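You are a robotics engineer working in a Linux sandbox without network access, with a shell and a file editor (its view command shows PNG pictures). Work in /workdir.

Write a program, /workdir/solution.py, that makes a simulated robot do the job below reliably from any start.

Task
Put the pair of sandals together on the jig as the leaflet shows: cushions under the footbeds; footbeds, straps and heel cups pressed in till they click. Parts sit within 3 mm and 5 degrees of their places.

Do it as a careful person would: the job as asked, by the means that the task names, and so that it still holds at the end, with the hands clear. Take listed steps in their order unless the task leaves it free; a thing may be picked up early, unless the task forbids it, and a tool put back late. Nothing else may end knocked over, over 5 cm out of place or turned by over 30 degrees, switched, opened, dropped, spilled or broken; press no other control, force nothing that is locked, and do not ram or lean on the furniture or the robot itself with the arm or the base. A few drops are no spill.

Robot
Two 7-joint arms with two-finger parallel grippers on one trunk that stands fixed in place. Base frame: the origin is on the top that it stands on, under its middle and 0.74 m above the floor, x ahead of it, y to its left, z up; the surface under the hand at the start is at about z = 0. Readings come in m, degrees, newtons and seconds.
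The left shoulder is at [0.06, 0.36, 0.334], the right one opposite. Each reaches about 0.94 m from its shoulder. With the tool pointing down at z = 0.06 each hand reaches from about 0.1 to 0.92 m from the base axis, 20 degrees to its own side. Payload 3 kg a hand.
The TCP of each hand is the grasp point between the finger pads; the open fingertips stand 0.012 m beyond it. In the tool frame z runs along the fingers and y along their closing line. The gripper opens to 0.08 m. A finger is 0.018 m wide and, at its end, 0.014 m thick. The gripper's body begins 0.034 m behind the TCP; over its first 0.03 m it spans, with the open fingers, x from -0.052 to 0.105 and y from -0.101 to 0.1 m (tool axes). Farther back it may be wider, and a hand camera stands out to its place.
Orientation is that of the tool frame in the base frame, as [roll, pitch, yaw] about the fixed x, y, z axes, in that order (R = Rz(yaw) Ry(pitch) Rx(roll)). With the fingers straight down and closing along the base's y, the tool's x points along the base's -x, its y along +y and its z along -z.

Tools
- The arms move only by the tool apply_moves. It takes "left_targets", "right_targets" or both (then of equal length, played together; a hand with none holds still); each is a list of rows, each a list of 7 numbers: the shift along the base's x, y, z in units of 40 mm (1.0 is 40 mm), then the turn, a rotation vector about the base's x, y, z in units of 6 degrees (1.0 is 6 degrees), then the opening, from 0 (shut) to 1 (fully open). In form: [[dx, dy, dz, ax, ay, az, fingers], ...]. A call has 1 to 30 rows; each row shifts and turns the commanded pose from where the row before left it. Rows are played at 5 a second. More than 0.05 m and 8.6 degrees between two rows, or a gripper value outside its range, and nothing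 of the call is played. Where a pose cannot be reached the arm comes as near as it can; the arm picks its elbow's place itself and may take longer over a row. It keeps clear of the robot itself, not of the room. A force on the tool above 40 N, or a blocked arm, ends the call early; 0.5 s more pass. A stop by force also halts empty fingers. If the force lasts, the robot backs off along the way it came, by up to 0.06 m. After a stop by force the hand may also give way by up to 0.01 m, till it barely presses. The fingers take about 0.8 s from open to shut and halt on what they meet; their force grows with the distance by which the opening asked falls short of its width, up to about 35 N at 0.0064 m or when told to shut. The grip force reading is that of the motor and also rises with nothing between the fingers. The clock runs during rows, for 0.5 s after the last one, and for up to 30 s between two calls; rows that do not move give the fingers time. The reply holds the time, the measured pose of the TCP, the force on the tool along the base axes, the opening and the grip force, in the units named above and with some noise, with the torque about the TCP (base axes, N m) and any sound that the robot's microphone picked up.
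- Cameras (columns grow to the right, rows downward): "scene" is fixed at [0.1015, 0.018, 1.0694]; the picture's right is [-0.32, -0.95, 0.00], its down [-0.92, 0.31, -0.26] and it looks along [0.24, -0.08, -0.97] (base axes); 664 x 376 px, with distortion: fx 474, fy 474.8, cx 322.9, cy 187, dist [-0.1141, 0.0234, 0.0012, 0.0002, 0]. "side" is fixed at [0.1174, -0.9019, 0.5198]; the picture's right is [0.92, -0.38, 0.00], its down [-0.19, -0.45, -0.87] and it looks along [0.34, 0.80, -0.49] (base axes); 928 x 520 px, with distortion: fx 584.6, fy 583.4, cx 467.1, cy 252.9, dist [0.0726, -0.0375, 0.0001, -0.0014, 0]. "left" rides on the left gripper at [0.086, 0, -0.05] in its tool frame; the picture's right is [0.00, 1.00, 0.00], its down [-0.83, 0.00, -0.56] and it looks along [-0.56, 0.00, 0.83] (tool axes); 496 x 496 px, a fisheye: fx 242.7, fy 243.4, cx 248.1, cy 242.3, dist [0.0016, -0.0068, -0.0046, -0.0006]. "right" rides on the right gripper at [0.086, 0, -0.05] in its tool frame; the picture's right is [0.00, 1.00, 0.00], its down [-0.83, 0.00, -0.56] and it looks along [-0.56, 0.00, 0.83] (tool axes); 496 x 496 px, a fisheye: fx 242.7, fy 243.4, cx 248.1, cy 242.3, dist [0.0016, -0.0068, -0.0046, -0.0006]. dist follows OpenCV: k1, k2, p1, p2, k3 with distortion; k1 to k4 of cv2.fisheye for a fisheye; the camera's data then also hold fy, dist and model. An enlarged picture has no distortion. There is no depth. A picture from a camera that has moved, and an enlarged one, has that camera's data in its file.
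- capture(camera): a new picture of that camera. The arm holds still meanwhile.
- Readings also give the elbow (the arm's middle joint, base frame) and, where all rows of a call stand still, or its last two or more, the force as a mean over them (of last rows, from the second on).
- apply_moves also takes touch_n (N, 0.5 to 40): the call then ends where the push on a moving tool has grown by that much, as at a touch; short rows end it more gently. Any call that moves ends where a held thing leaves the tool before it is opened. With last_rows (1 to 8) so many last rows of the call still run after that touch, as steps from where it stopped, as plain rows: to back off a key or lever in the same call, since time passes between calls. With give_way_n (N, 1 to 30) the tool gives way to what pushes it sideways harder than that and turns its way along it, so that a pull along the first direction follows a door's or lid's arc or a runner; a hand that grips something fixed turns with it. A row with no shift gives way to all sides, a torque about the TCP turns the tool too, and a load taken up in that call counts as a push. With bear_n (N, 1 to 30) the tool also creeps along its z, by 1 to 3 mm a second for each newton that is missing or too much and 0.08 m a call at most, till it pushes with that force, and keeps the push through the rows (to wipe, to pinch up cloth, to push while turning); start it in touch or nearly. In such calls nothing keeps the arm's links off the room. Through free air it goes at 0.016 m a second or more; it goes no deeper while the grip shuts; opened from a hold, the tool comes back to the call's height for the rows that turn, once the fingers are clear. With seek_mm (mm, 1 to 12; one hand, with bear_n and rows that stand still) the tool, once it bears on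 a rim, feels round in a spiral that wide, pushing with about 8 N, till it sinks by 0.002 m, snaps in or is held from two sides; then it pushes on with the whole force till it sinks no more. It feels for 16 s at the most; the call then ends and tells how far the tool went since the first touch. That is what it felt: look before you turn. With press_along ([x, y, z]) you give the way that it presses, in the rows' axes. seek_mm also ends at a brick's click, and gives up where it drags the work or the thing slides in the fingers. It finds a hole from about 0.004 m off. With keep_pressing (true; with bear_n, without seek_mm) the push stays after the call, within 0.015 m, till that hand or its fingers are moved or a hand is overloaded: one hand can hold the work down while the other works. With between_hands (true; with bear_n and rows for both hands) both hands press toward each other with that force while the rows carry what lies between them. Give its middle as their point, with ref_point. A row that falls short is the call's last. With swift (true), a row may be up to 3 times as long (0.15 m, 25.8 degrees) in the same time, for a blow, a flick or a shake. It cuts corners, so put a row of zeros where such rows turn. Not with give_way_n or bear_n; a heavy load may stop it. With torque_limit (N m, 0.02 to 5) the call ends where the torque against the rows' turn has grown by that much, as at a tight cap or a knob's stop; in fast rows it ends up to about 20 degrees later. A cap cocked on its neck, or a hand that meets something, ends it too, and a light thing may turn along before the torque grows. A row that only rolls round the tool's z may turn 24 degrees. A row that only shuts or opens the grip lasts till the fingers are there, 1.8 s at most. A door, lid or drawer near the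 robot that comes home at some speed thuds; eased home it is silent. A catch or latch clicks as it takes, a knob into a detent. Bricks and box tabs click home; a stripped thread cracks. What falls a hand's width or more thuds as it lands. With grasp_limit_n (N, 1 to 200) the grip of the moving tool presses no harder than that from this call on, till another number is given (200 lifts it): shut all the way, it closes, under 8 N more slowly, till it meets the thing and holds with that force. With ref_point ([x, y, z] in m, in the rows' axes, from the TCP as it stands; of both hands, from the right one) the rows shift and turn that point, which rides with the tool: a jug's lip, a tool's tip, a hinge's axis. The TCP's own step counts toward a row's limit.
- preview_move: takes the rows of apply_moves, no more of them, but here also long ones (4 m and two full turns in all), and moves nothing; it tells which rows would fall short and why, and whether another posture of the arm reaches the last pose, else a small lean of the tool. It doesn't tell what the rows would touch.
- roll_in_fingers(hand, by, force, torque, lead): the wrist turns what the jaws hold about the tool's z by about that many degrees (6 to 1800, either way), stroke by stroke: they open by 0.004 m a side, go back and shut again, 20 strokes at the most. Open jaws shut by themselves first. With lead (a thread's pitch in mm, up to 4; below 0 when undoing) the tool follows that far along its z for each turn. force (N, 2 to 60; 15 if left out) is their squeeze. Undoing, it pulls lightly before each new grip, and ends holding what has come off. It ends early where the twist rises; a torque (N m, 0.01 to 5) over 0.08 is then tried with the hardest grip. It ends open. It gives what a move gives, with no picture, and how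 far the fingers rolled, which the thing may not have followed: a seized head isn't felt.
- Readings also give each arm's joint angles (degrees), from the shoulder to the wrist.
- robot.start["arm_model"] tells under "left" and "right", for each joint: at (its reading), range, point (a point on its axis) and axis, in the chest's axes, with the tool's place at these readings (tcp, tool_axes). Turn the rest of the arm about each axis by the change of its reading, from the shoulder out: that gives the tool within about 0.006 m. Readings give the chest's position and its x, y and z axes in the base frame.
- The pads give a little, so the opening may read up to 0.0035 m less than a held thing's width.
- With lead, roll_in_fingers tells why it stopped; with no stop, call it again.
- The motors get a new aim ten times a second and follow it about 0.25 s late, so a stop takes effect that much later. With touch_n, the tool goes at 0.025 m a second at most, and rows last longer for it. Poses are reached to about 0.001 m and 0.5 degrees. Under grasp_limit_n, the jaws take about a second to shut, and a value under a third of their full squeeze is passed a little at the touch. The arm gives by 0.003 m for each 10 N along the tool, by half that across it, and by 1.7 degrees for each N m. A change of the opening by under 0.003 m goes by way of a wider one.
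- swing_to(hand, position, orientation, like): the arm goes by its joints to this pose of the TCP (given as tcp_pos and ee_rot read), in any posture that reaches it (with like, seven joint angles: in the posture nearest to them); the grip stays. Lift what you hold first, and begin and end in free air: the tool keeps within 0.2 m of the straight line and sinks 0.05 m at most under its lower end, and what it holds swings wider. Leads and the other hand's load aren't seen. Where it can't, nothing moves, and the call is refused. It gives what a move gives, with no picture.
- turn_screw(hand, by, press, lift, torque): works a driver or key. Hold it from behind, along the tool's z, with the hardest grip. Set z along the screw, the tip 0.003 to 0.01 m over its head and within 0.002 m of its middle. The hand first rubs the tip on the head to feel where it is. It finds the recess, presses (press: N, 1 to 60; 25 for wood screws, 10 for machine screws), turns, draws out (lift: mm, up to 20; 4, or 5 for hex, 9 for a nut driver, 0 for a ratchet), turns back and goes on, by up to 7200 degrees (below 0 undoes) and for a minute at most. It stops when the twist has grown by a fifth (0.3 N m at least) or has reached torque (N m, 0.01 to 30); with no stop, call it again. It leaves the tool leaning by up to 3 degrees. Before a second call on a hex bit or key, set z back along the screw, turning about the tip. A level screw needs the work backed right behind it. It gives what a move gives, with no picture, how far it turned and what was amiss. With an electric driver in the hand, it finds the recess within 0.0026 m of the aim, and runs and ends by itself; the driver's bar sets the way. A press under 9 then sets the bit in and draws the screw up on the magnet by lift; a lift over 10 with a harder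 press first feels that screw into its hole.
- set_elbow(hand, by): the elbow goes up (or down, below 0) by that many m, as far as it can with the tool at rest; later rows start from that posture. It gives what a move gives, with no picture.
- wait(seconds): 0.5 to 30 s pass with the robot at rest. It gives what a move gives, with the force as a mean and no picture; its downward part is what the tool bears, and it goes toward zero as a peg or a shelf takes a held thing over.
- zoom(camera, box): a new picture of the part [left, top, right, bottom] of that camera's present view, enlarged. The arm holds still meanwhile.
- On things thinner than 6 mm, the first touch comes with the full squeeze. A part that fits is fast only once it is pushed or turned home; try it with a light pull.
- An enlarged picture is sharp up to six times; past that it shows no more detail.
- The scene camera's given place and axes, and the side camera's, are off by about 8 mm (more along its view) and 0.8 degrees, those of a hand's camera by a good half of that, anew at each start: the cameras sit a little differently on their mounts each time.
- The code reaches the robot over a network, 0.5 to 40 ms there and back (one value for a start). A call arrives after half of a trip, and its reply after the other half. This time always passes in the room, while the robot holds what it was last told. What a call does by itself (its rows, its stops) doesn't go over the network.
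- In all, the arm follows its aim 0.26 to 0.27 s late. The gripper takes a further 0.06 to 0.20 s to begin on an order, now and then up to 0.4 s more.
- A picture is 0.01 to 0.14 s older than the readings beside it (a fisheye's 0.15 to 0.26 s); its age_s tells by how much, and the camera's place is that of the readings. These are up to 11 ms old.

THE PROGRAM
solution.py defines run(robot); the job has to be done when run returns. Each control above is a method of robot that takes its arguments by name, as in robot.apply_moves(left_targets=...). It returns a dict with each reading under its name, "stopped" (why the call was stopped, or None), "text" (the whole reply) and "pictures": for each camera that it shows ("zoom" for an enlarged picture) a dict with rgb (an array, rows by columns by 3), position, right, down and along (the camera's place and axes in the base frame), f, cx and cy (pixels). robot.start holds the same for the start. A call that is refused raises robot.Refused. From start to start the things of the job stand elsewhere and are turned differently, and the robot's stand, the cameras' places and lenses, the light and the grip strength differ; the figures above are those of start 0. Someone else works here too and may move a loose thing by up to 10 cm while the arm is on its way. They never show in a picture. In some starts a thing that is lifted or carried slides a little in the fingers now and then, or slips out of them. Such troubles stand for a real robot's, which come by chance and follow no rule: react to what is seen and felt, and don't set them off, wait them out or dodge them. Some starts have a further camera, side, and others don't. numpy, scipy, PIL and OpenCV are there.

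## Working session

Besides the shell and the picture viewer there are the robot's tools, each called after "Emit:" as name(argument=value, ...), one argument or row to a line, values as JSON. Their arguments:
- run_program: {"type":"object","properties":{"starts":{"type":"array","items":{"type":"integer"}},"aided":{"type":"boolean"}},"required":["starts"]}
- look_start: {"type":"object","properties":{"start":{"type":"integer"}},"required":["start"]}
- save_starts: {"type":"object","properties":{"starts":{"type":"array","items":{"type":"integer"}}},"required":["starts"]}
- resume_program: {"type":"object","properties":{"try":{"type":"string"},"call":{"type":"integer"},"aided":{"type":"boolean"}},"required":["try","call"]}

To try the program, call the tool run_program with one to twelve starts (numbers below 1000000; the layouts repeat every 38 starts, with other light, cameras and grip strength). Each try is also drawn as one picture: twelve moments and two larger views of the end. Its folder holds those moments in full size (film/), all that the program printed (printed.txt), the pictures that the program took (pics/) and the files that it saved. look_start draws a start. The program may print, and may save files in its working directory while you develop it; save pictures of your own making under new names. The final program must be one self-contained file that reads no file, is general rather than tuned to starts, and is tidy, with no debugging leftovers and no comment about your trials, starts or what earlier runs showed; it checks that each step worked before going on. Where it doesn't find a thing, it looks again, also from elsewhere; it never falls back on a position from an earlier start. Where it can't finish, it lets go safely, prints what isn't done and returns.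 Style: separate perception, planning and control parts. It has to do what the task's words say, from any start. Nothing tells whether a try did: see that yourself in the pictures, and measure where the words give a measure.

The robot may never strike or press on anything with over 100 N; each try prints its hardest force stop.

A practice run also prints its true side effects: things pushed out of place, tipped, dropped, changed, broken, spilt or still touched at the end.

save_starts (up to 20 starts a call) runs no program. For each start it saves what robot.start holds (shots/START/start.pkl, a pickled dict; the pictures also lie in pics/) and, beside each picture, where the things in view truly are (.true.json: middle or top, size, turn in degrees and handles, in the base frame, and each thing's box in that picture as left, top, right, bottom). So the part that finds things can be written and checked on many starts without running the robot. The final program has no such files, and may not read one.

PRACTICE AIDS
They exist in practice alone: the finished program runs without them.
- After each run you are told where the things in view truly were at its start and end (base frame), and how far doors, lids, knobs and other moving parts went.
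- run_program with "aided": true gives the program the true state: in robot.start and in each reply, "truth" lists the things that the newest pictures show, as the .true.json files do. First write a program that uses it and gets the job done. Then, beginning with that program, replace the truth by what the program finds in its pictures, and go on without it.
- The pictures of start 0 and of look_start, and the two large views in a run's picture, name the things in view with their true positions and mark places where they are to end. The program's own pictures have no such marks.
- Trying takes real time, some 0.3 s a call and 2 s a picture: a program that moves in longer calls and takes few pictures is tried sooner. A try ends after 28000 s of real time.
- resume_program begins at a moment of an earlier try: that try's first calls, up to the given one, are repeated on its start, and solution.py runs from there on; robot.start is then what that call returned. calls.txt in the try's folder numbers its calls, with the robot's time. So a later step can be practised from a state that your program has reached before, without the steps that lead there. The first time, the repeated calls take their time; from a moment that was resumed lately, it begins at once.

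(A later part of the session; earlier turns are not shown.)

```bash
cd /workdir/dev; cat src/00_base.py src/10_parts.py
```

```text
"""Puts a pair of sandals together on their jig, in the order of the leaflet.

The file has these parts: geometry, the models of the parts, perception (pictures to poses and obstacles),
planning (grasps, postures and ways), control (the robot's calls) and the job that ties them together.
Lengths are in metres, angles in radians and poses are 4 x 4 matrices in the base frame, unless said otherwise.
"""
from collections import namedtuple
from contextlib import contextmanager, suppress
from dataclasses import dataclass
from functools import cached_property, partial
from itertools import islice, product

import cv2
import numpy as np
from scipy.interpolate import CubicSpline
from scipy.ndimage import label
from scipy.sparse.csgraph import dijkstra
from scipy.spatial import cKDTree
from scipy.spatial.transform import Rotation

MM = 0.001
DEG = np.pi / 180
HANDS = ("left", "right")
X, Y, Z = np.eye(3)

# ======================================================================================================================
# Geometry
# ======================================================================================================================


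def turn(axis, angle):
    """Rotation matrices about the x (0), y (1) or z (2) axis, one for each angle."""
    angle = np.asarray(angle, float)
    i, j = (axis + 1) % 3, (axis + 2) % 3
    matrix = np.zeros(angle.shape + (3, 3))
    matrix[..., axis, axis] = 1
    matrix[..., i, i] = matrix[..., j, j] = np.cos(angle)
    matrix[..., j, i] = np.sin(angle)
    matrix[..., i, j] = -np.sin(angle)
    return matrix


def frame(position=(0, 0, 0), rotation=np.eye(3)):
    pose = np.eye(4)
    pose[:3, :3], pose[:3, 3] = rotation, position
    return pose


def inverse(pose):
    return frame(-pose[:3, :3].T @ pose[:3, 3], pose[:3, :3].T)


def carry(pose, points):
    """Points given in the frame of a pose, as seen from outside it."""
    return np.asarray(points) @ pose[:3, :3].T + pose[:3, 3]


def raised(pose, height):
    return frame((0, 0, height)) @ pose


def nudge(step):
    """The small motion that is given as a shift followed by a rotation vector."""
    return frame(step[:3], Rotation.from_rotvec(step[3:]).as_matrix())


def difference(start, end):
    """The shift and the rotation vector, in base axes, that take one pose to another."""
    return end[:3, 3] - start[:3, 3], Rotation.from_matrix(end[:3, :3] @ start[:3, :3].T).as_rotvec()


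def length(vectors):
    return np.linalg.norm(vectors, axis=-1)


def unit(vectors):
    return vectors / np.maximum(length(vectors), 1e-12)[..., None]


def dot(a, b):
    return np.einsum("...i,...i->...", a, b)


def lean(pose):
    """The angle between a pose's z axis and straight up."""
    return np.arccos(np.clip(pose[2, 2], -1, 1))


def lattice(*axes):
    return np.stack(np.meshgrid(*axes, indexing="ij"), -1).reshape(-1, len(axes))


def thinned(points, spacing):
    return points[np.unique(np.floor(points / spacing), axis=0, return_index=True)[1]]


def spread_out(points, spacing, count):
    """The first few points that keep a spacing from those before them."""
    chosen = []
    while len(points) and len(chosen) < count:
        chosen.append(points[0])
        points = points[length(points - points[0]) > spacing]
    return chosen


def crossing(starts, ends, low, high):
    """At which shares of their lengths lines enter and leave a box."""
    a, b = (np.array([low, high])[:, None] - starts) / (ends - starts + 1e-12)
    return np.minimum(a, b).max(-1).clip(0, 1), np.maximum(a, b).min(-1).clip(0, 1)


def box_skin(low, high, spacing):
    points = lattice(*[np.linspace(a, b, int((b - a) / spacing) + 2) for a, b in zip(low, high)])
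    return points[(np.isclose(points, low) | np.isclose(points, high)).any(1)]


# ======================================================================================================================
# Model of the hand, in the tool frame
# ======================================================================================================================

DOWN = np.diag([-1.0, 1.0, -1.0])
WIDEST, FINGERTIP = 80 * MM, 12.5 * MM
CAMERA_MOUNT = frame((0.0863, 0, -0.0508), turn(2, 90 * DEG) @ turn(0, -34.2 * DEG))
PALM_BOXES = MM * np.array([
    [(-21, -101, -50), (21, 101, -34)],
    [(-31, -103, -108), (31, 103, -50)],
    [(-53, -19, -82), (-30, 19, -44)],
    [(74, -20, -84), (98, 20, -47)],
    [(98, -20, -84), (109, 20, -57)],
    [(30, -14, -115), (80, 14, -62)],
    [(-47, -90, -160), (47, 47, -108)],
])
FINGER_BOXES = MM * np.array([
    [(-9, 0, -5), (9, 15, 12.5)],
    [(-10, 1, -14), (10, 21, -5)],
    [(-11, 2, -34), (11, 27, -14)],
])
PALM_SKIN = np.concatenate([box_skin(low, high, 8 * MM) for low, high in PALM_BOXES])
FINGER_SKIN = np.concatenate([box_skin(low, high, 3.5 * MM) for low, high in FINGER_BOXES])


def finger_skin(opening):
    one = FINGER_SKIN + (0, opening / 2, 0)
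    return np.concatenate([one, one * (1, -1, 1)])


def hand_boxes(opening):
    one = FINGER_BOXES + (0, opening / 2, 0)
    return np.concatenate([PALM_BOXES, one, np.sort(one * (1, -1, 1), axis=1)])


# ======================================================================================================================
# Models of the parts, in mm: x points to the toes and z up from the surface that a part stands on
# ======================================================================================================================

RIGHT_SOLE = [
    (-96.9, 0), (-92.6, -15.9), (-80.4, -27.1), (-64.5, -31.9), (-47.8, -32.2), (-31.1, -31.1), (-14.4, -31.7),
    (2.1, -34.5), (18.5, -37.7), (35.1, -39.8), (51.8, -39.1), (67.6, -34.1), (80.9, -24), (91, -10.7), (96.8, 4.8),
    (94.3, 21.1), (83.3, 33.4), (67.6, 38.9), (50.9, 40.1), (34.2, 39.4), (17.6, 37.7), (1.2, 34.3), (-14.8, 29.7),
    (-23, 28.6), (-31.3, 29.5), (-47.7, 32.5), (-64.4, 32.1), (-80.2, 27), (-92.5, 15.9)]
RIGHT_FOOTBED = [
    (-86.6, 0), (-83.6, -10.7), (-75.1, -18), (-64.4, -21.2), (-53.2, -22.5), (-41.9, -22.3), (-30.7, -21.6),
    (-19.4, -21.8), (-8.2, -22.9), (3, -23.6), (8.7, -23.8), (14, -25.6), (19, -28), (24.5, -29.1), (35.7, -30.3),
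    (47, -30.1), (58, -27.7), (67.8, -22.3), (76, -14.5), (82.5, -5.4), (86.6, 5.1), (85.6, 16.2), (78.8, 24.9),
    (68.4, 29.2), (57.3, 30.8), (46, 30.8), (34.8, 30.3), (23.6, 29.3), (18.1, 27.9), (13.2, 25.2), (7.8, 23.8),
    (2.1, 23.7), (-8.8, 21.5), (-19.9, 19.4), (-31.1, 20.1), (-42.2, 22.3), (-53.4, 23), (-64.6, 21.5), (-75.2, 17.9),
    (-83.7, 10.7)]
STUDS = (-20, 73)
POCKETS = ((-58, 14.7), (40, 18.7))
SIDE_SLOTS = ((42, 34, 17.4), (0, 26.5, 17.4), (-40, 25.5, 17.4), (-69, 24.5, 11.4))
RIGHT_PINS = ((-91, -25.5), (-91, 25.5), (75.1, -35.3), (89.7, 34.6))
JIG_TOP, SOLE_TOP, TAB_DEPTH = 21, 20, 11.5
SOLE_AHEAD, SOLE_ASIDE = 8, 56
SIDES = {"left": -1, "right": 1}
TINTED, PLAIN, DRAWN = range(3)
ROUND = 12


def smooth_outline(points, side):
    """A closed curve through the points of a right part's outline, mirrored for a left one."""
    points = np.array(points + points[:1])
    run = np.r_[0, np.cumsum(length(np.diff(points, axis=0)))]
    curve = CubicSpline(run, points, bc_type="periodic")(np.linspace(0, run[-1], 170, endpoint=False))
    return (curve * (1, side))[::side]


def arc(x, y, half_width, half_height, angles):
    return np.c_[x + half_width * np.cos(angles), y + half_height * np.sin(angles)]


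def circle(x, y, radius):
    return arc(x, y, radius, radius, np.linspace(0, 2 * np.pi, int(14 + 2.5 * radius), endpoint=False))


def rectangle(x, y, width, height):
    return (x, y) + np.array([(-1, -1), (1, -1), (1, 1), (-1, 1)]) * (width / 2, height / 2)


class Shape:
    """A body made of prisms: samples of its edges, points on its skin and the space that it fills.

    An edge sample holds a point, the edge's direction, the normals of the two faces that meet there and a style:
    TINTED where the body has its own colour, PLAIN where it has not, DRAWN for a dark line on a face.
    """
    PIXELS_PER_MM = 4

    def __init__(self, spacing=2.5):
        self.spacing = spacing
        self.edges, self.styles = np.zeros((0, 4, 3)), np.zeros(0, int)
        self.faces, self.prisms, self.pockets = [], [], []

    def _walk(self, outline):
        """Points along an anticlockwise outline, with its direction and outward normal there."""
        corners = np.c_[outline, np.zeros(len(outline))]
        sides = np.roll(corners, -1, 0) - corners
        counts = np.maximum(1, np.round(length(sides) / self.spacing)).astype(int)
        shares = np.concatenate([(np.arange(count) + 0.5) / count for count in counts])[:, None]
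        along = unit(sides).repeat(counts, 0)
        return corners.repeat(counts, 0) + shares * sides.repeat(counts, 0), along, np.cross(along, (0, 0, 1))

    def _add_edges(self, points, along, normal_a, normal_b, style, order=(0, 1, 2)):
        samples = np.stack(np.broadcast_arrays(points * MM, along, normal_a, normal_b), 1)
        self.edges = np.concatenate([self.edges, samples[..., order]])
        self.styles = np.r_[self.styles, [style] * len(samples)]

    def prism(self, outline, low, high, style=TINTED, order=(0, 1, 2), ends=(-1, 1), sides=True):
        """Adds an outline drawn out from low to high, which may depend on the place; order names the body's axes."""
        roof = high if callable(high) else lambda places: np.full(len(places), high)
        points, along, outward = self._walk(outline)
        if -1 in ends:
            self._add_edges(points + low * Z, along, -Z, outward, style, order)
        if 1 in ends:
            rising = unit(along + np.outer(roof(points + along) - roof(points), Z))
            self._add_edges(points + np.outer(roof(points), Z), rising, np.cross(outward, rising), outward, style, order)
        normals = np.cross(unit(np.c_[np.roll(outline, -1, 0) - outline, np.zeros(len(outline))]), Z)
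        for index, (x, y, top) in enumerate(np.c_[outline, roof(outline)] if sides else ()):
            column = lattice([x], [y], np.arange(low + self.spacing / 2, top - 0.5, self.spacing))
            self._add_edges(column, Z, normals[index - 1], normals[index], style, order)
        corner = outline.min(0) - 1
        pixels = np.round((outline - corner) * self.PIXELS_PER_MM).astype(np.int32)
        mask = cv2.fillPoly(np.zeros(pixels.max(0) + 2, np.uint8), [np.flip(pixels, 1).copy()], 1) > 0
        self.prisms.append((mask, corner, low, roof, np.argsort(order)))
        inside = corner + 3 * np.argwhere(mask[::3 * self.PIXELS_PER_MM, ::3 * self.PIXELS_PER_MM])
        for height in (np.full(len(inside), low), roof(inside)):
            self.faces.append(np.c_[inside, height][:, order] * MM)
        return self

    def chamfer(self, outline, height, up, size):
        points, along, outward = self._walk(outline)
        self._add_edges(points + height * Z - size * up, along, outward, unit(outward + up), TINTED)
        self._add_edges(points + height * Z - size * outward, along, up, unit(outward + up), TINTED)

    def hole(self, outline, height):
        points, along, outward = self._walk(outline)
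        self._add_edges(points + (0, 0, height), along, (0, 0, 1), -outward, PLAIN)

    def pocket(self, x, radius, floor, height):
        self.hole(circle(x, 0, radius), height)
        self.pockets.append(MM * np.array([x, radius, floor]))
        for face in self.faces:
            inside = length(face[:, :2] - (x * MM, 0)) < radius * MM
            face[inside, 2] = np.minimum(face[inside, 2], floor * MM)

    def line(self, outline, height):
        points, along, _ = self._walk(outline)
        self._add_edges(points + (0, 0, height), along, (0, 0, 1), (0, 0, 1), DRAWN)

    @cached_property
    def skin(self):
        return np.concatenate([self.edges[:, 0]] + self.faces)

    @cached_property
    def sparse_skin(self):
        return thinned(self.skin, 3 * self.spacing * MM)

    @cached_property
    def core(self):
        """Points just inside the body where it has its own colour."""
        points, _, normal_a, normal_b = self.edges[self.styles == TINTED].transpose(1, 0, 2)
        return thinned(points - 0.7 * self.spacing * MM * unit(normal_a + normal_b), 2 * self.spacing * MM)

    @cached_property
    def bounds(self):
        return np.array([self.skin.min(0), self.skin.max(0)])

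    @cached_property
    def middle(self):
        return self.bounds.mean(0)

    @cached_property
    def centroid(self):
        points = lattice(*[np.arange(low + MM / 2, high, 1.5 * MM) for low, high in self.bounds.T])
        return points[self.contains(points)].mean(0)

    @cached_property
    def radius(self):
        return length(self.skin - self.middle).max()

    def contains(self, points):
        near = ((points > self.bounds[0]) & (points < self.bounds[1])).all(-1)
        for x, radius, floor in self.pockets:
            near &= (length(points[..., :2] - (x, 0)) > radius) | (points[..., 2] < floor)
        inside = np.zeros(near.sum(), bool)
        for mask, corner, low, roof, order in self.prisms:
            local = points[near][:, order] / MM
            i, j = np.clip(np.round((local[:, :2] - corner) * self.PIXELS_PER_MM), 0, np.subtract(mask.shape, 1)).T
            between = (local[:, 2] > low) & (local[:, 2] < roof(local))
            inside |= mask[i.astype(int), j.astype(int)] & between
        near[near] = inside
        return near


def jig_shape():
    shape = Shape(4).prism(rectangle(0, 0, 236, 220), 0, JIG_TOP - 1)
    for side in SIDES.values():
        origin = np.array([SOLE_AHEAD, -side * SOLE_ASIDE])
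        shape.line(origin + smooth_outline(RIGHT_SOLE, side), JIG_TOP - 0.4)
        for x, y in origin + np.multiply(RIGHT_PINS, (1, side)):
            shape.prism(circle(x, y, 2.7)[::2], JIG_TOP, JIG_TOP + 10.3, PLAIN, ends=(1,), sides=False)
    return shape


def sole_shape(side):
    shape = Shape(3).prism(smooth_outline(RIGHT_SOLE, side), 0, SOLE_TOP)
    for x in STUDS:
        shape.prism(circle(x, 0, 2.8)[::2], SOLE_TOP, SOLE_TOP + 8, PLAIN, ends=(1,), sides=False)
    for x, radius in POCKETS:
        shape.pocket(x, radius, SOLE_TOP - 9, SOLE_TOP)
    for (x, y, size), sign in product(SIDE_SLOTS, (1, -1)):
        shape.hole(rectangle(x, sign * y, size, 4.4), SOLE_TOP)
    shape.hole(rectangle(-90.5, 0, 4.4, 15.4), SOLE_TOP)
    return shape


def footbed_shape(side):
    shape = Shape(3).prism(smooth_outline(RIGHT_FOOTBED, side), 0, 8)
    for x in STUDS:
        shape.hole(circle(x, 0, 4.8), 8)
    return shape


def strap_shape(span, height):
    half, angles = span / 2, np.linspace(0, np.pi, 33)
    outer, inner = arc(0, 24, half, height - 24, angles), arc(0, 24, half - 3, height - 27, angles[::-1])
    band = np.vstack([outer, (-half, 13), (3 - half, 13), inner, (half - 3, 13), (half, 13)])
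    shape = Shape().prism(band, -8, 8, order=(2, 0, 1))
    for sign in (1, -1):
        shape.prism(rectangle(sign * (half - 1.5), 6.5, 3, 13), -8, 8, PLAIN, order=(2, 0, 1))
    return shape


def cup_rim(places):
    x, y = places[:, 0] + 6, places[:, 1]
    return 38.9 - 0.59 * x / np.where(x < 0, np.hypot(x / 21.5, y / 24.5), 1)


def cup_shape():
    angles = np.linspace(np.pi / 2, 3 * np.pi / 2, 29)
    outer, inner = arc(-6, 0, 23, 26, angles), arc(-6, 0, 20, 23, angles[::-1])
    shape = Shape().prism(np.vstack([(0, 26), outer, (0, -26), (0, -23), inner, (0, 23)]), 12.2, cup_rim)
    for tab in (rectangle(-6, 24.2, 10, 3), rectangle(-6, -24.2, 10, 3), rectangle(-27.5, 0, 3, 14)):
        shape.prism(tab, 0, 13, PLAIN, ends=(-1,))
    return shape


# A hold: the point between the pads, the line along which they close, the part's width there, how far above that point
# the tool should be, how awkward the hold is, and how much wider the fingers have to open where they come in askew.
# From a cost of FLIMSY on it is good for carrying only.
Hold = namedtuple("Hold", "point axis width rise cost gape", defaults=[0])
FLIMSY = 6
# A colour: log(red / green), log(blue / green) and the log of the brightness beside the table's, each with its spread.
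Colour = namedtuple("Colour", "mean spread")
TABLE = Colour((0.08, -0.23, 0), (0.045, 0.08, 0.6))
NAVY = Colour((-0.11, 0.24, -1.05), (0.09, 0.14, 0.6))


@dataclass(eq=False)
class Kind:
    """A kind of part, with its lengths in mm."""
    name: str
    shape: Shape
    colour: Colour
    holds: list = ()
    seat: tuple = ()        # its place on the jig or the sole
    lead: float = 0         # how far it sinks into that place
    turns: int = 1          # in how many turns about z it looks the same, or ROUND
    undersides: list = ()   # the directions that may point down when it has tipped over
    drop: float = 0         # how far above its place the fingers have to let go
    crown: tuple = ()       # where it can be pressed, if it is one that latches

    @property
    def clicks(self):
        return bool(self.crown)


def sole_kind(name, side):
    holds = [Hold((-22, -1.2 * side, 12), Y, 61, 4, 0), Hold((-56, 0, 12), Y, 65, 4, 1.5),
             Hold((40, 28, 17), Y, 23.5, 8, 4), Hold((40, -28, 17), Y, 23.5, 8, 4)]
    colour = Colour((0.04, -0.1, 0.2), (0.045, 0.055, 0.35))
    return Kind(name + " sole", sole_shape(side), colour, holds, (SOLE_AHEAD, -side * SOLE_ASIDE, JIG_TOP), 11)


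def footbed_kind(name, side):
    holds = [Hold((-21, -1.1 * side, 5), Y, 42, 9, 0), Hold((42, 0, 5), Y, 61, 9, 2),
             Hold((-50, 0, 5), Y, 45.5, 9, 2.5), Hold((-64, 0, 5), Y, 44, 9, 5)]
    colour = Colour((-0.09, 0.14, -0.65), (0.07, 0.09, 0.5))
    return Kind(name + " footbed", footbed_shape(side), colour, holds, (0, 0, SOLE_TOP), 8, crown=(21, 0, 8))


def cushion_kind(name, x, diameter, colour):
    outline = circle(0, 0, diameter / 2)
    shape = Shape(1.5).prism(outline, 0, 9, ends=(), sides=False)
    shape.chamfer(outline, 0, -Z, 1)
    shape.chamfer(outline, 9, Z, 1)
    holds = [Hold((0, 0, 6.5), Y, diameter, 9.5, 0), Hold((0, 0, 4.5), Y, diameter, 4, FLIMSY)]
    return Kind(name, shape, colour, holds, (x, 0, SOLE_TOP - 9), 9, ROUND, drop=7)


def strap_kind(name, x, span, height, colour):
    half, bow = span / 2, height - 24
    high = np.arctan(0.4 * bow / half)
    holds = [Hold((0, 0, 18 + height / 8), Y, span, 4.5, 0), Hold((0, 0, 21 + height / 7), Y, span, 4, 2),
             Hold((0, 0, height - 3), X, 16, 4, 4), Hold((0, 0, 24 + bow * np.sin(high)), Y, span * np.cos(high), 11, 4.5)]
    for across, up in arc(0, 0, 1, 1, np.linspace(0, np.pi, 7)):
        point = (0, (half - 1.5) * across, 24 + (bow - 1.5) * up)
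        holds += [Hold(point, X, 16, 2, FLIMSY), Hold(point, unit(across / half * Y + up / bow * Z), 4, 4, FLIMSY + 1)]
    seat = (x, 0, SOLE_TOP - TAB_DEPTH)
    return Kind(name, strap_shape(span, height), colour, holds, seat, TAB_DEPTH, 2, [X, -X], crown=(0, 0, height))


def cup_kind():
    holds = [Hold((-6, 0, 29), Y, 52, 8, 0), Hold((-27, 0, 42), X, 4.5, 3, 3), Hold((-6, 0, 21), Y, 52, 5, FLIMSY)]
    for ahead, across in arc(0, 0, 1, 1, np.linspace(90, 270, 7) * DEG):
        place, axis = np.array([[21.5 * ahead - 6, 24.5 * across]]), ahead * X + across * Y
        holds += [Hold((*place[0], z), axis, 4, 4, FLIMSY + 1) for z in (20, cup_rim(place)[0] - 8)]
    seat = (-63, 0, SOLE_TOP - TAB_DEPTH)
    return Kind("heel cup", cup_shape(), NAVY, holds, seat, TAB_DEPTH, 1, [X, -X], crown=(-24, 0, 52))


JIG = Kind("jig", jig_shape(), Colour((0.22, -0.39, -0.1), (0.05, 0.09, 0.5)))
SOLES = {side: sole_kind(name, side) for name, side in SIDES.items()}
FOOTBEDS = {side: footbed_kind(name, side) for name, side in SIDES.items()}
CUSHIONS = [cushion_kind("heel cushion", -58, 28, Colour((0.83, -0.3, -0.6), (0.24, 0.13, 0.6))),
            cushion_kind("ball cushion", 40, 36, Colour((0.45, -0.88, -0.35), (0.12, 0.24, 0.6)))]
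STRAPS = [strap_kind("toe strap", 42, 71, 44, NAVY),
          strap_kind("instep strap", 0, 56, 55.5, Colour((-0.6, -0.03, -0.6), (0.28, 0.09, 0.6))),
          strap_kind("ankle strap", -40, 54, 64.5, Colour((-0.01, -0.03, -0.33), (0.045, 0.07, 0.35)))]
CUP = cup_kind()
KINDS = [*SOLES.values(), *FOOTBEDS.values(), *CUSHIONS, *STRAPS, CUP]
# The leaflet's steps: each is a kind of part and the side of the sandal that gets it.
STEPS = ([(SOLES[side], side) for side in SIDES.values()]
         + [(kind, side) for side in SIDES.values() for kind in CUSHIONS]
         + [(FOOTBEDS[side], side) for side in SIDES.values()]
         + list(product(STRAPS + [CUP], SIDES.values())))


def resting(kind, rotation):
    """The pose in which a part, turned so, touches the table with its middle over the origin."""
    middle, foot = rotation @ kind.shape.middle, (kind.shape.skin @ rotation[2]).min()
    return frame((-middle[0], -middle[1], -foot), rotation)


def rests(kind):
    """The usual poses of a kind of part on the table, the upright one first."""
    return [resting(kind, turn(1, np.arctan2(down[0], -down[2]))) for down in [-Z, *kind.undersides]]


def attitudes(kind, height):
    """Poses of a kind of part, with its middle at a height, tipped in all ways that look different."""
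    rotations = [turn(1, tilt) @ turn(2, bearing)
                 for tilt in np.arange(0, 91 if kind.turns == ROUND else 181, 18) * DEG
                 for bearing in np.linspace(0, 2 * np.pi / kind.turns, int(19.9 * abs(np.sin(tilt)) / kind.turns) + 1, False)]
    return [frame(height * Z - rotation @ kind.shape.middle, rotation) for rotation in rotations]


def twins(kind, pose):
    """The poses in which a part looks just as in this one."""
    return [pose @ frame(rotation=turn(2, 2 * np.pi * index / kind.turns)) for index in range(kind.turns)]


def deviation(kind, pose, place):
    """How far a part is from a place, and by what angle it is turned from it."""
    shift = length(carry(pose, kind.shape.middle) - carry(place, kind.shape.middle))
    if kind.turns == ROUND:
        return shift, np.arcsin(min(1, length(np.cross(pose[:3, 2], place[:3, 2]))))
    return shift, min(length(difference(twin, place)[1]) for twin in twins(kind, pose))


class Thing:
    """A part or the jig, where it is believed to be. A part that sits in its place has a base: the jig or a sole."""

    def __init__(self, kind, pose, merit=0):
        self.kind, self.pose, self.merit, self.base = kind, pose, merit, None

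    @property
    def middle(self):
        return carry(self.pose, self.kind.shape.middle)

    @property
    def skin(self):
        return carry(self.pose, self.kind.shape.skin)

    @property
    def sparse_skin(self):
        return carry(self.pose, self.kind.shape.sparse_skin)


class Scene:
    """What is known of the table."""

    def __init__(self):
        self.things = []                    # the jig and the parts
        self.lost = []                      # parts that have to be looked for, where they were last
        self.obstacles = np.zeros((0, 3))   # points on all else
        self.bare = np.zeros((0, 3))        # points of the table on which nothing else stands

    def others(self, *things):
        return [thing for thing in self.things if thing not in things]

    def all_of(self, kind):
        return [thing for thing in self.things if thing.kind is kind]

    def loose(self, *kinds):
        return [thing for kind in kinds for thing in self.all_of(kind) if thing.base is None]

    def lacking(self, kind):
        return max(1, sum(wanted is kind for wanted, _ in STEPS)) - len(self.all_of(kind))

    def add(self, thing):
        """Takes a thing in; where there are too many of its kind then, the least convincing one goes."""
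        self.things.append(thing)
        if self.lacking(thing.kind) < 0:
            self.things.remove(min(self.loose(thing.kind), key=lambda other: other.merit))

    def lose(self, part):
        self.things = self.others(part)
        self.lost.append(part)

    def base_for(self, kind, side):
        return self.all_of(JIG if kind is SOLES[side] else SOLES[side])[0]

    def move(self, thing, pose):
        """Gives a thing a new pose; what sits on it goes along."""
        for rider in self.things:
            if rider.base is thing:
                self.move(rider, pose @ inverse(thing.pose) @ rider.pose)
        thing.pose = pose

    def is_cluttered(self, thing):
        """Whether the table is known and hardly any of it is bare around a thing."""
        ring = thing.middle * (1, 1, 0) + turn(2, np.arange(0, 360, 15) * DEG) @ X * (thing.kind.shape.radius + 0.02)
        return len(self.bare) > 0 and (cKDTree(self.bare).query(ring)[0] < 8 * MM).mean() < 0.3

    def skins(self, *left_out):
        return np.concatenate([np.zeros((0, 3))] + [thing.skin for thing in self.others(*left_out)])

    def points(self, *left_out):
        return np.concatenate([self.obstacles, self.skins(*left_out)])


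def seat_on(base, kind):
    return base.pose @ frame(np.multiply(kind.seat, MM))


def is_at(part, seat):
    """Whether a part is as near to a seat as it can only be when it sits in it."""
    shift, angle = deviation(part.kind, part.pose, seat)
    return max(shift, angle * part.kind.shape.radius) < 3.5 * MM
```

```bash
cd /workdir/dev; cat src/45_plan.py
```

```text
PARKED = DEG * np.array([0, -25, 0, 100, 0, 105, 0])
# A stop of the hand: the tool's pose, how far the fingers may open there, how far above it the swings begin and end,
# the postures for that upper pose with their costs, and a cost for how cramped and how hidden it is.
Stop = namedtuple("Stop", "tool opening lift postures costs cost")
# A transfer of a part, held by one of its holds, from where it lies to a goal pose.
Transfer = namedtuple("Transfer", "cost hand part hold pick goal")
# A pose in which a part is let go over the origin, and the one in which it then comes to rest.
Landing = namedtuple("Landing", "cost pose rest")
# The same at a place of the table or at a seat, with the hand's stop there.
Berth = namedtuple("Berth", "cost stop pose rest")


def other_hand(hand):
    return HANDS[hand == HANDS[0]]


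def cheapest(options):
    return min(filter(None, options), key=lambda option: option.cost, default=None)


def history(part, transfers):
    """Those of some transfers that were tried with a part, or with one of its kind where it lies now."""
    return [old for old in transfers if old.part is part
            or old.part.kind is part.kind and length(old.pick.tool[:3, 3] - part.middle) < part.kind.shape.radius + 0.02]


def repetition(transfer, failed):
    """A cost for taking or putting a part as in transfers that failed."""
    def alike(a, b):
        return length(difference(a, b)[1]) < 0.2

    return sum(3 * (old.hand == transfer.hand and alike(old.pick.tool, transfer.pick.tool))
               + 2 * alike(old.goal, transfer.goal) + (old.hold.point is transfer.hold.point) for old in history(transfer.part, failed))


def joined(cost, hand, part, hold, pick, place, goal, failed):
    """The transfer between two stops, with those postures favoured at the first from which the second is near."""
    costs = pick.costs + (place.costs + 0.5 * travel(pick.postures[:, None], place.postures)).min(1)
    transfer = Transfer(cost + pick.cost + place.cost, hand, part, hold, pick._replace(costs=costs), goal)
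    return transfer._replace(cost=transfer.cost + costs.min() + repetition(transfer, failed))


def in_fingers(tool, part, hold):
    """A part's pose in the tool frame once the fingers have closed on it, which centres it and squares it up."""
    pose = inverse(tool) @ part.pose
    point, axis = carry(pose, np.multiply(hold.point, MM)), pose[:3, :3] @ hold.axis
    squaring = unit(np.cross(axis, Y)) * np.arctan(length(np.cross(axis, Y)) / (axis[1] + 1e-12))
    return nudge([*point * (1, 0, 1), *squaring]) @ frame(-point) @ pose


def askew(part, hold, shares):
    """Grasps in which the fingers come in askew or off centre, so that they shift the part as they close.

    Each row of shares, from -1 to 1, tells how far a grasp departs from the hold in each way. Gives their costs,
    by how much they miss what the pads can do, their closing lines, the openings that they need and the tool's poses.
    """
    is_round = part.kind.turns == ROUND
    limits = (58 * DEG, 25 * DEG * (not is_round), min(20 * DEG, 5 / hold.width), 35 - hold.width / 2,
              hold.width / 3 * is_round, (14 - hold.rise) / 2, np.pi)
    tilt, skew, roll, sweep, ahead, rise, side = (limits * shares).T
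    rise, gape = rise + (14 + hold.rise) / 2, np.abs([sweep, skew, roll]).T @ (2, 18, 22)
    axes = turn(2, side) @ hold.axis if is_round else np.outer(np.where(side > 0, 1, -1), hold.axis)
    axis = axes @ part.pose[:3, :3].T
    down = unit(axis * axis[:, 2:] - Z)
    level = np.stack([np.cross(axis, down), axis, down], -1) @ turn(2, skew) @ turn(0, roll)
    tools = np.tile(frame(carry(part.pose, np.multiply(hold.point, MM))), (len(shares), 1, 1))
    tools[:, :3, 3] += MM * dot(level, np.c_[ahead, sweep, -rise][:, None])
    tools[:, :3, :3] = level @ turn(1, tilt)
    upper_pad = rise - sweep * np.sin(roll) + hold.width / 2 * np.abs(np.sin(roll))
    off_tip = upper_pad * np.cos(tilt) - ahead * np.sin(tilt) - 12.4
    off_flank = np.abs(upper_pad * np.sin(tilt) + ahead * np.cos(tilt)) - 9
    misses = [off_tip, off_flank, hold.width + gape - 73, 20 * (np.abs(axis[:, 2]) - 0.7)]
    costs = hold.cost + np.abs([skew, roll, sweep, ahead, rise, (off_tip + 2).clip(0)]).T @ (5, 8, 0.1, 0.5, 0.3, 1)
    return costs, np.clip(misses, 0, None).sum(0), axes, (hold.width + gape) * MM, tools


def overhangs(part, tool, opening, leeway):
    """Whether a hand that rises from a pose would catch on a part."""
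    skin = carry(inverse(tool), part.skin[::2])
    boxes = hand_boxes(opening) + [[leeway], [-leeway]]
    boxes[:len(PALM_BOXES), 1, 2] += 2.5 * MM
    return any(np.less(*crossing(skin, skin - 0.2 * tool[2, :3], *box)).any() for box in boxes[::-1])


def landings(kind, in_hand):
    """Ways to let go of a held part on the table, so that it lies in one of its rests or tips into it from a lean."""
    for index, rest in enumerate(rests(kind)):
        axis = unit(np.cross(Z, rest[:3, :3] @ in_hand[2, :3]))
        rotations = Rotation.from_rotvec(np.outer(np.arange(100) * DEG, axis)).as_matrix() @ rest[:3, :3]
        heights = ((kind.shape.centroid - kind.shape.edges[:, 0]) @ rotations[:, 2].T).max(0)
        crest = np.argmax(np.append(heights, 0) < np.maximum.accumulate(np.append(heights, 0)) - 0.05 * MM)
        for degrees in range(int(0.55 * crest) + 1):
            pose = resting(kind, rotations[degrees])
            tool = pose @ inverse(in_hand)
            fall = max(0, 4 * MM - carry(tool, PALM_SKIN)[:, 2].min(), 1.5 * MM - carry(tool, Pilot.HAND_SKIN)[:, 2].min())
            if fall < (2 if kind.undersides else 5) * MM and lean(tool) > np.pi - Planner.STEEPEST:
                yield Landing(20 * bool(index) + 6 * degrees / crest + 2 * (1 + tool[2, 2]), raised(pose, fall), rest)
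                break


class Planner:
    """Plans where a hand takes, puts and looks at things, with the other arm parked and some things left out."""
    TILTS = DEG * np.array([0, 14, -14, 23, -23, 28, -28, 32, -32, 40, -40, 48, -48, 53, -53, 58, -58])
    SPARES = ((14 * MM, 0), (10 * MM, 0.3), (7 * MM, 1.5))
    STEEPEST = 66 * DEG
    PALM_CORNERS, FINGER_CORNERS = (np.concatenate([box_skin(*box, 0.045) for box in boxes])
                                    for boxes in (PALM_BOXES, FINGER_BOXES))

    def __init__(self, chains, scene, *left_out):
        self.chains, self.scene, self.things = chains, scene, scene.others(*left_out)
        self.terrain = Terrain(scene.points(*left_out))
        self.pilots = {hand: Pilot(chains[hand], self.terrain, chains[other_hand(hand)], PARKED) for hand in HANDS}
        self.foot_gap, self._entries = self.pilots[HANDS[0]].foot_gap, {}

    def room(self, tool, part, hold, leeway=0):
        """The opening with which the hand fits around a part, and a cost for how tight it is; None if it doesn't fit."""
        palm, width, leeway = carry(tool, PALM_SKIN), hold.width * MM, leeway + 0.7 * MM * bool(hold.gape)
        if lean(tool) < np.pi - self.STEEPEST or self.terrain.headroom(palm, 4 * MM).min() < 2.5 * MM - leeway:
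            return None
        foot_gap = self.foot_gap(carry(tool, Pilot.HAND_SKIN)).min()
        for spare, cost in self.SPARES if foot_gap > MM - 3 * leeway else ():
            opening = min(width + hold.gape * MM + spare, WIDEST)
            fingers = carry(tool, np.concatenate([*map(finger_skin, np.linspace(width + 5 * MM, opening, 3))]))
            if self.terrain.headroom(fingers, 2 * MM).min() > MM - leeway and not overhangs(part, tool, opening, leeway):
                tight = [self.terrain.headroom(palm, margin * MM).min() < 4 * MM for margin in (8, 12, 18)]
                return opening, cost + 0.5 * sum(tight) + 4 * max(0, 1 - foot_gap / (8 * MM))
        return None

    def stop(self, hand, tool, part, hold, leeway=0):
        """How a hand gets to a pose at which it holds a part; None where it can't."""
        room = self.room(tool, part, hold, leeway)
        if room is None:
            return None
        skin, hand_skin = part.sparse_skin, carry(tool, Pilot.HAND_SKIN)
        depth = max(skin[:, 2].max() - hand_skin[:, 2].min(), -self.terrain.headroom(np.r_[skin, hand_skin], 18 * MM).min())
        lift = np.clip(depth + 26 * MM, 0.05, 0.14)
        key = (hand, *np.round(tool[:3, 3] / 0.004), *np.round(tool[:3, :2].ravel(), 1))
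        if key not in self._entries:
            self._entries[key] = self.pilots[hand].entry(tool, raised(tool, lift))
        postures, costs = self._entries[key]
        if not len(postures):
            return None
        hidden = 1 - in_sight(skin + 15 * MM * Z, carry(tool, CAMERA_MOUNT[:3, 3]) + 15 * MM * Z, self.things).mean()
        return Stop(tool, room[0], lift, postures, costs, room[1] + 2 * hidden)

    def grasps(self, part, holds):
        """Ways to take a part, the easiest first: a cost, the hold and the tool poses that fit, from the deepest on."""
        count = max(2, part.kind.turns)
        options = [(hold.cost + 4.5 * abs(tilt), hold, tilt) for hold in holds for tilt in self.TILTS]
        for cost, hold, tilt in sorted(options, key=lambda option: option[0]):
            point = carry(part.pose, np.multiply(hold.point, MM))
            rises = MM * np.arange(hold.rise, min(11.6 / np.cos(tilt), 9 / abs(np.sin(tilt) + 1e-9)), 0.7)
            axes = turn(2, 2 * np.pi * np.arange(count) / count) @ hold.axis if count == ROUND else [hold.axis, -hold.axis]
            for axis in axes @ part.pose[:3, :3].T:
                if abs(axis[2]) < 0.7:
                    down = unit(axis * axis[2] - Z)
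                    rotation = np.transpose([np.cross(axis, down), axis, down]) @ turn(1, tilt)
                    tools = [frame(point - rise * down, rotation) for rise in rises]
                    yield cost + 2 * abs(axis[2]), hold, filter(partial(self.room, part=part, hold=hold), tools)

    def awkward_grasps(self, part):
        """Grasps for a part in a tight corner, found by varying its holds at random till the hand has room."""
        random, found = np.random.default_rng(0), []
        for hold in part.kind.holds:
            shares, least = random.uniform(-1, 1, (1200 // len(part.kind.holds), 7)), np.inf
            for spread in np.geomspace(0.5, 0.02, 100):
                trials = np.clip(shares + random.normal(0, spread, shares.shape) * (random.random(shares.shape) < 0.5), -1, 1)
                rating = self.rate_askew(*askew(part, hold, trials))
                shares, least = np.where((rating < least)[:, None], trials, shares), np.minimum(rating, least)
            for cost, off_pad, axis, opening, tool in zip(*askew(part, hold, shares)):
                varied = hold._replace(axis=axis, gape=opening / MM - hold.width)
                if not off_pad and (room := self.room(tool, part, varied)):
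                    found.append((cost + room[1] + 3 * (1 + tool[2, 2]), varied, [tool]))
        return sorted(found, key=lambda grasp: grasp[0])[:200]

    def rate_askew(self, costs, off_pad, _, openings, tools):
        """A cost for each of many grasps, made up mostly of by how much the hand lacks room."""
        finger = self.FINGER_CORNERS + Y * (openings[:, None, None] + 8 * MM) / 2
        for points, beside, above in ((self.PALM_CORNERS, 8, 2.6), (np.hstack([finger, finger * (1, -1, 1)]), 2, 0.5)):
            points = points @ tools[:, :3, :3].transpose(0, 2, 1) + tools[:, None, :3, 3]
            gaps = np.array([self.terrain.headroom(points, beside * MM) / MM - above, self.foot_gap(points) / MM - 1])
            costs = costs + (4 * (-gaps.min(2)).clip(0) + 0.3 * (4 - gaps.min(2)).clip(0)).sum(0) + (gaps < 0).sum((0, 2))
        return costs + 10 * off_pad

    def to_seat(self, part, seat, failed):
        """The easiest transfer of a part to its seat, unlike those that failed; None if there is none."""
        best, kind = None, part.kind
        goals = [Thing(kind, pose) for pose in twins(kind, raised(seat, kind.drop * MM))]
        moves = [goal.pose @ inverse(part.pose) for goal in goals]
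        for cost, hold, tools in self.grasps(part, [hold for hold in kind.holds if hold.cost < FLIMSY]):
            if best and cost + 1.5 > best.cost:
                continue
            tool = next((tool for tool in tools if any(self.room(move @ tool, goal, hold) for move, goal in zip(moves, goals))), None)
            for hand in HANDS if tool is not None else ():
                pick = self.stop(hand, tool, part, hold)
                if pick is None or (best and cost + pick.cost + pick.costs.min() + 1 > best.cost):
                    continue
                for move, goal in zip(moves, goals):
                    if place := self.stop(hand, move @ tool, goal, hold):
                        slant = 3 * (1 + place.tool[2, 2])
                        best = cheapest([best, joined(cost + slant, hand, part, hold, pick, place, goal.pose, failed)])
        return best

    def seating(self, hand, load, goal):
        """How a hand puts a part, as it now sits in the fingers, at a goal pose or one that looks the same, or None."""
        for pose in twins(load.part.kind, goal):
            above = Thing(load.part.kind, raised(pose, 2 * MM))
            if stop := self.stop(hand, above.pose @ inverse(load.pose), above, load.hold, leeway=MM):
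                return Berth(stop.cost, stop, pose, raised(pose, -above.kind.drop * MM))
        return None

    def pressing(self, hand, part):
        """How a hand sets its shut fingertips on a part's crown; None where it can't."""
        for rotation in turn(2, [0, np.pi]) @ DOWN:
            tool = part.pose @ frame(np.multiply(part.kind.crown, MM) + FINGERTIP * Z, rotation)
            postures, costs = self.pilots[hand].entry(tool, raised(tool, 0.08))
            if len(postures):
                return Stop(tool, 0, 0.08, postures, costs, 0)
        return None

    def relay(self, part, failed):
        """The easiest transfer of a part to a free place elsewhere, upright if that can be; None if there is none."""
        return (self.relay_by(self.grasps(part, part.kind.holds), part, failed) if len(history(part, failed)) % 4 < 3 else None
                ) or self.relay_by(self.awkward_grasps(part), part, failed)

    def relay_by(self, grasps, part, failed):
        options = []
        for cost, hold, tools in grasps:
            for tool in islice(tools, 1):
                if landing := cheapest(landings(part.kind, in_fingers(tool, part, hold))):
                    options.append((cost + landing.cost, hold, tool))
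        best, spots = None, [spot for spot in self.free_spots if length(spot - part.middle) > 0.13]
        for (cost, hold, tool), hand in product(sorted(options, key=lambda option: option[0]), HANDS):
            if best and cost + 1.5 > best.cost:
                break
            pick = self.stop(hand, tool, part, hold)
            if pick and (berth := self.berth(hand, part.kind, hold, in_fingers(tool, part, hold), spots, pick.postures)):
                best = cheapest([best, joined(cost, hand, part, hold, pick, berth.stop, berth.pose, failed)])
        return best

    @cached_property
    def bare(self):
        return cKDTree(self.scene.bare)

    @cached_property
    def free_spots(self):
        """Some spots of bare table, those first that are well clear of all else, near the jig and in easy reach."""
        jig = self.scene.all_of(JIG)[0].middle
        spots = lattice(np.arange(0.16, 0.62, 0.02), jig[1] + np.arange(-0.5, 0.5, 0.02), [0])
        spots = spots[(self.bare.query(spots)[0] < 5 * MM) & (self.terrain.headroom(spots, 0.03) == 0)]
        strain = np.min([np.abs(length((spots - chain.shoulder)[:, :2]) - 0.48) + 0.3 * length(jig - chain.shoulder)
                         for chain in self.chains.values()], axis=0)
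        crowd = sum(np.sqrt(-self.terrain.headroom(spots, margin).clip(-0.3)) for margin in (0.06, 0.09, 0.12, 0.18))
        return spread_out(spots[np.argsort(strain + 0.3 * length(spots - jig) + 0.5 * crowd)], 0.05, 20)

    def berth(self, hand, kind, hold, in_hand, spots, postures):
        """How a hand, coming from some postures, can let go of a part at the first of some spots that will do, or None."""
        for landing, spot in product(sorted(landings(kind, in_hand), key=lambda option: option.cost), spots):
            options = []
            for place in [frame(spot, rotation) for rotation in turn(2, np.arange(12) * 30 * DEG)]:
                pose, rest = place @ landing.pose, place @ landing.rest
                shadow = Thing(kind, rest).sparse_skin * (1, 1, 0)
                bare = self.bare.query(shadow + 15 * MM * unit(shadow - spot))[0] < 8 * MM
                if bare.mean() > 0.95 and self.terrain.headroom(shadow, 18 * MM).min() == 0:
                    if stop := self.stop(hand, pose @ inverse(in_hand), Thing(kind, pose), hold):
                        costs = stop.costs + 0.5 * travel(postures[:, None], stop.postures)
                        options.append(Berth(stop.cost + costs.min(), stop, pose, rest))
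            if options:
                return cheapest(options)
        return None

    def clearance(self, part, failed):
        """A relay of a loose neighbour that keeps the hands from a part; None if that wouldn't help."""
        def distance(other):
            return cKDTree(other.sparse_skin).query(part.middle)[0]

        neighbours = sorted((other for other in self.scene.loose(*KINDS) if other is not part), key=distance)[:4]
        for count in range(1, len(neighbours) + 1):
            if Planner(self.chains, self.scene, part, *neighbours[:count]).relay(part, ()):
                relays = (Planner(self.chains, self.scene, other).relay(other, failed) for other in neighbours[count - 1::-1])
                return next(filter(None, relays), None)
        return None

    def outlook(self, hand, point, distance, earlier=()):
        """Postures, with their costs, from which a hand's camera sees a point, unlike the earlier tool poses."""
        def traits(tool):
            lens = carry(tool, CAMERA_MOUNT[:3, 3])
            return np.r_[tool[:3, 0], 2 * unit(point - lens) @ tool[:3, :3], 2 * unit(point - lens)]

        options, pilot, known = [], self.pilots[hand], [traits(tool) for tool in earlier]
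        for bearing, slant, yaw, pitch in DEG * lattice(range(0, 360, 45), (10, 25, 38), range(0, 360, 45), (0, 25)):
            sight, rotation = turn(2, bearing) @ turn(1, slant) @ Z, turn(2, yaw) @ DOWN @ turn(1, pitch)
            tool = frame(point + distance * sight - rotation @ CAMERA_MOUNT[:3, 3], rotation)
            aside, below, _ = -sight @ rotation @ CAMERA_MOUNT[:3, :3]
            if np.hypot(aside, below + 0.2) < 0.36:
                novelty = min((length(traits(tool) - other) for other in known), default=0)
                options.append((abs(slant - 25 * DEG) + 0.3 * pitch - novelty, tool, sight))
        found = []
        for cost, tool, sight in sorted(options, key=lambda option: option[0]):
            ray = point + np.linspace(0.1, distance, 12)[:, None] * sight
            if min(self.terrain.headroom(carry(tool, Pilot.HAND_SKIN), 0.03).min() - 0.03,
                   self.terrain.headroom(ray, 18 * MM).min()) > 0:
                postures, costs = pilot.rated_postures(tool)
                if len(postures) and pilot.foot_gap(ray * (1, 1, 0)).min() > -0.04:
                    found.append((postures, costs + 3 * cost))
            if len(found) == 6:
                break
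        return tuple(map(np.concatenate, zip(*found))) or (np.zeros((0, 7)), np.zeros(0))

    def station(self, hand, y):
        """Postures, with their costs, from which a hand's camera looks down on a strip of the table."""
        rotation = turn(2, -np.sign(self.pilots[hand].chain.shoulder[1]) * 90 * DEG) @ DOWN @ turn(1, 20 * DEG)
        return self.pilots[hand].rated_postures(frame((0.42, y, 0.5) - rotation @ CAMERA_MOUNT[:3, 3], rotation))
```

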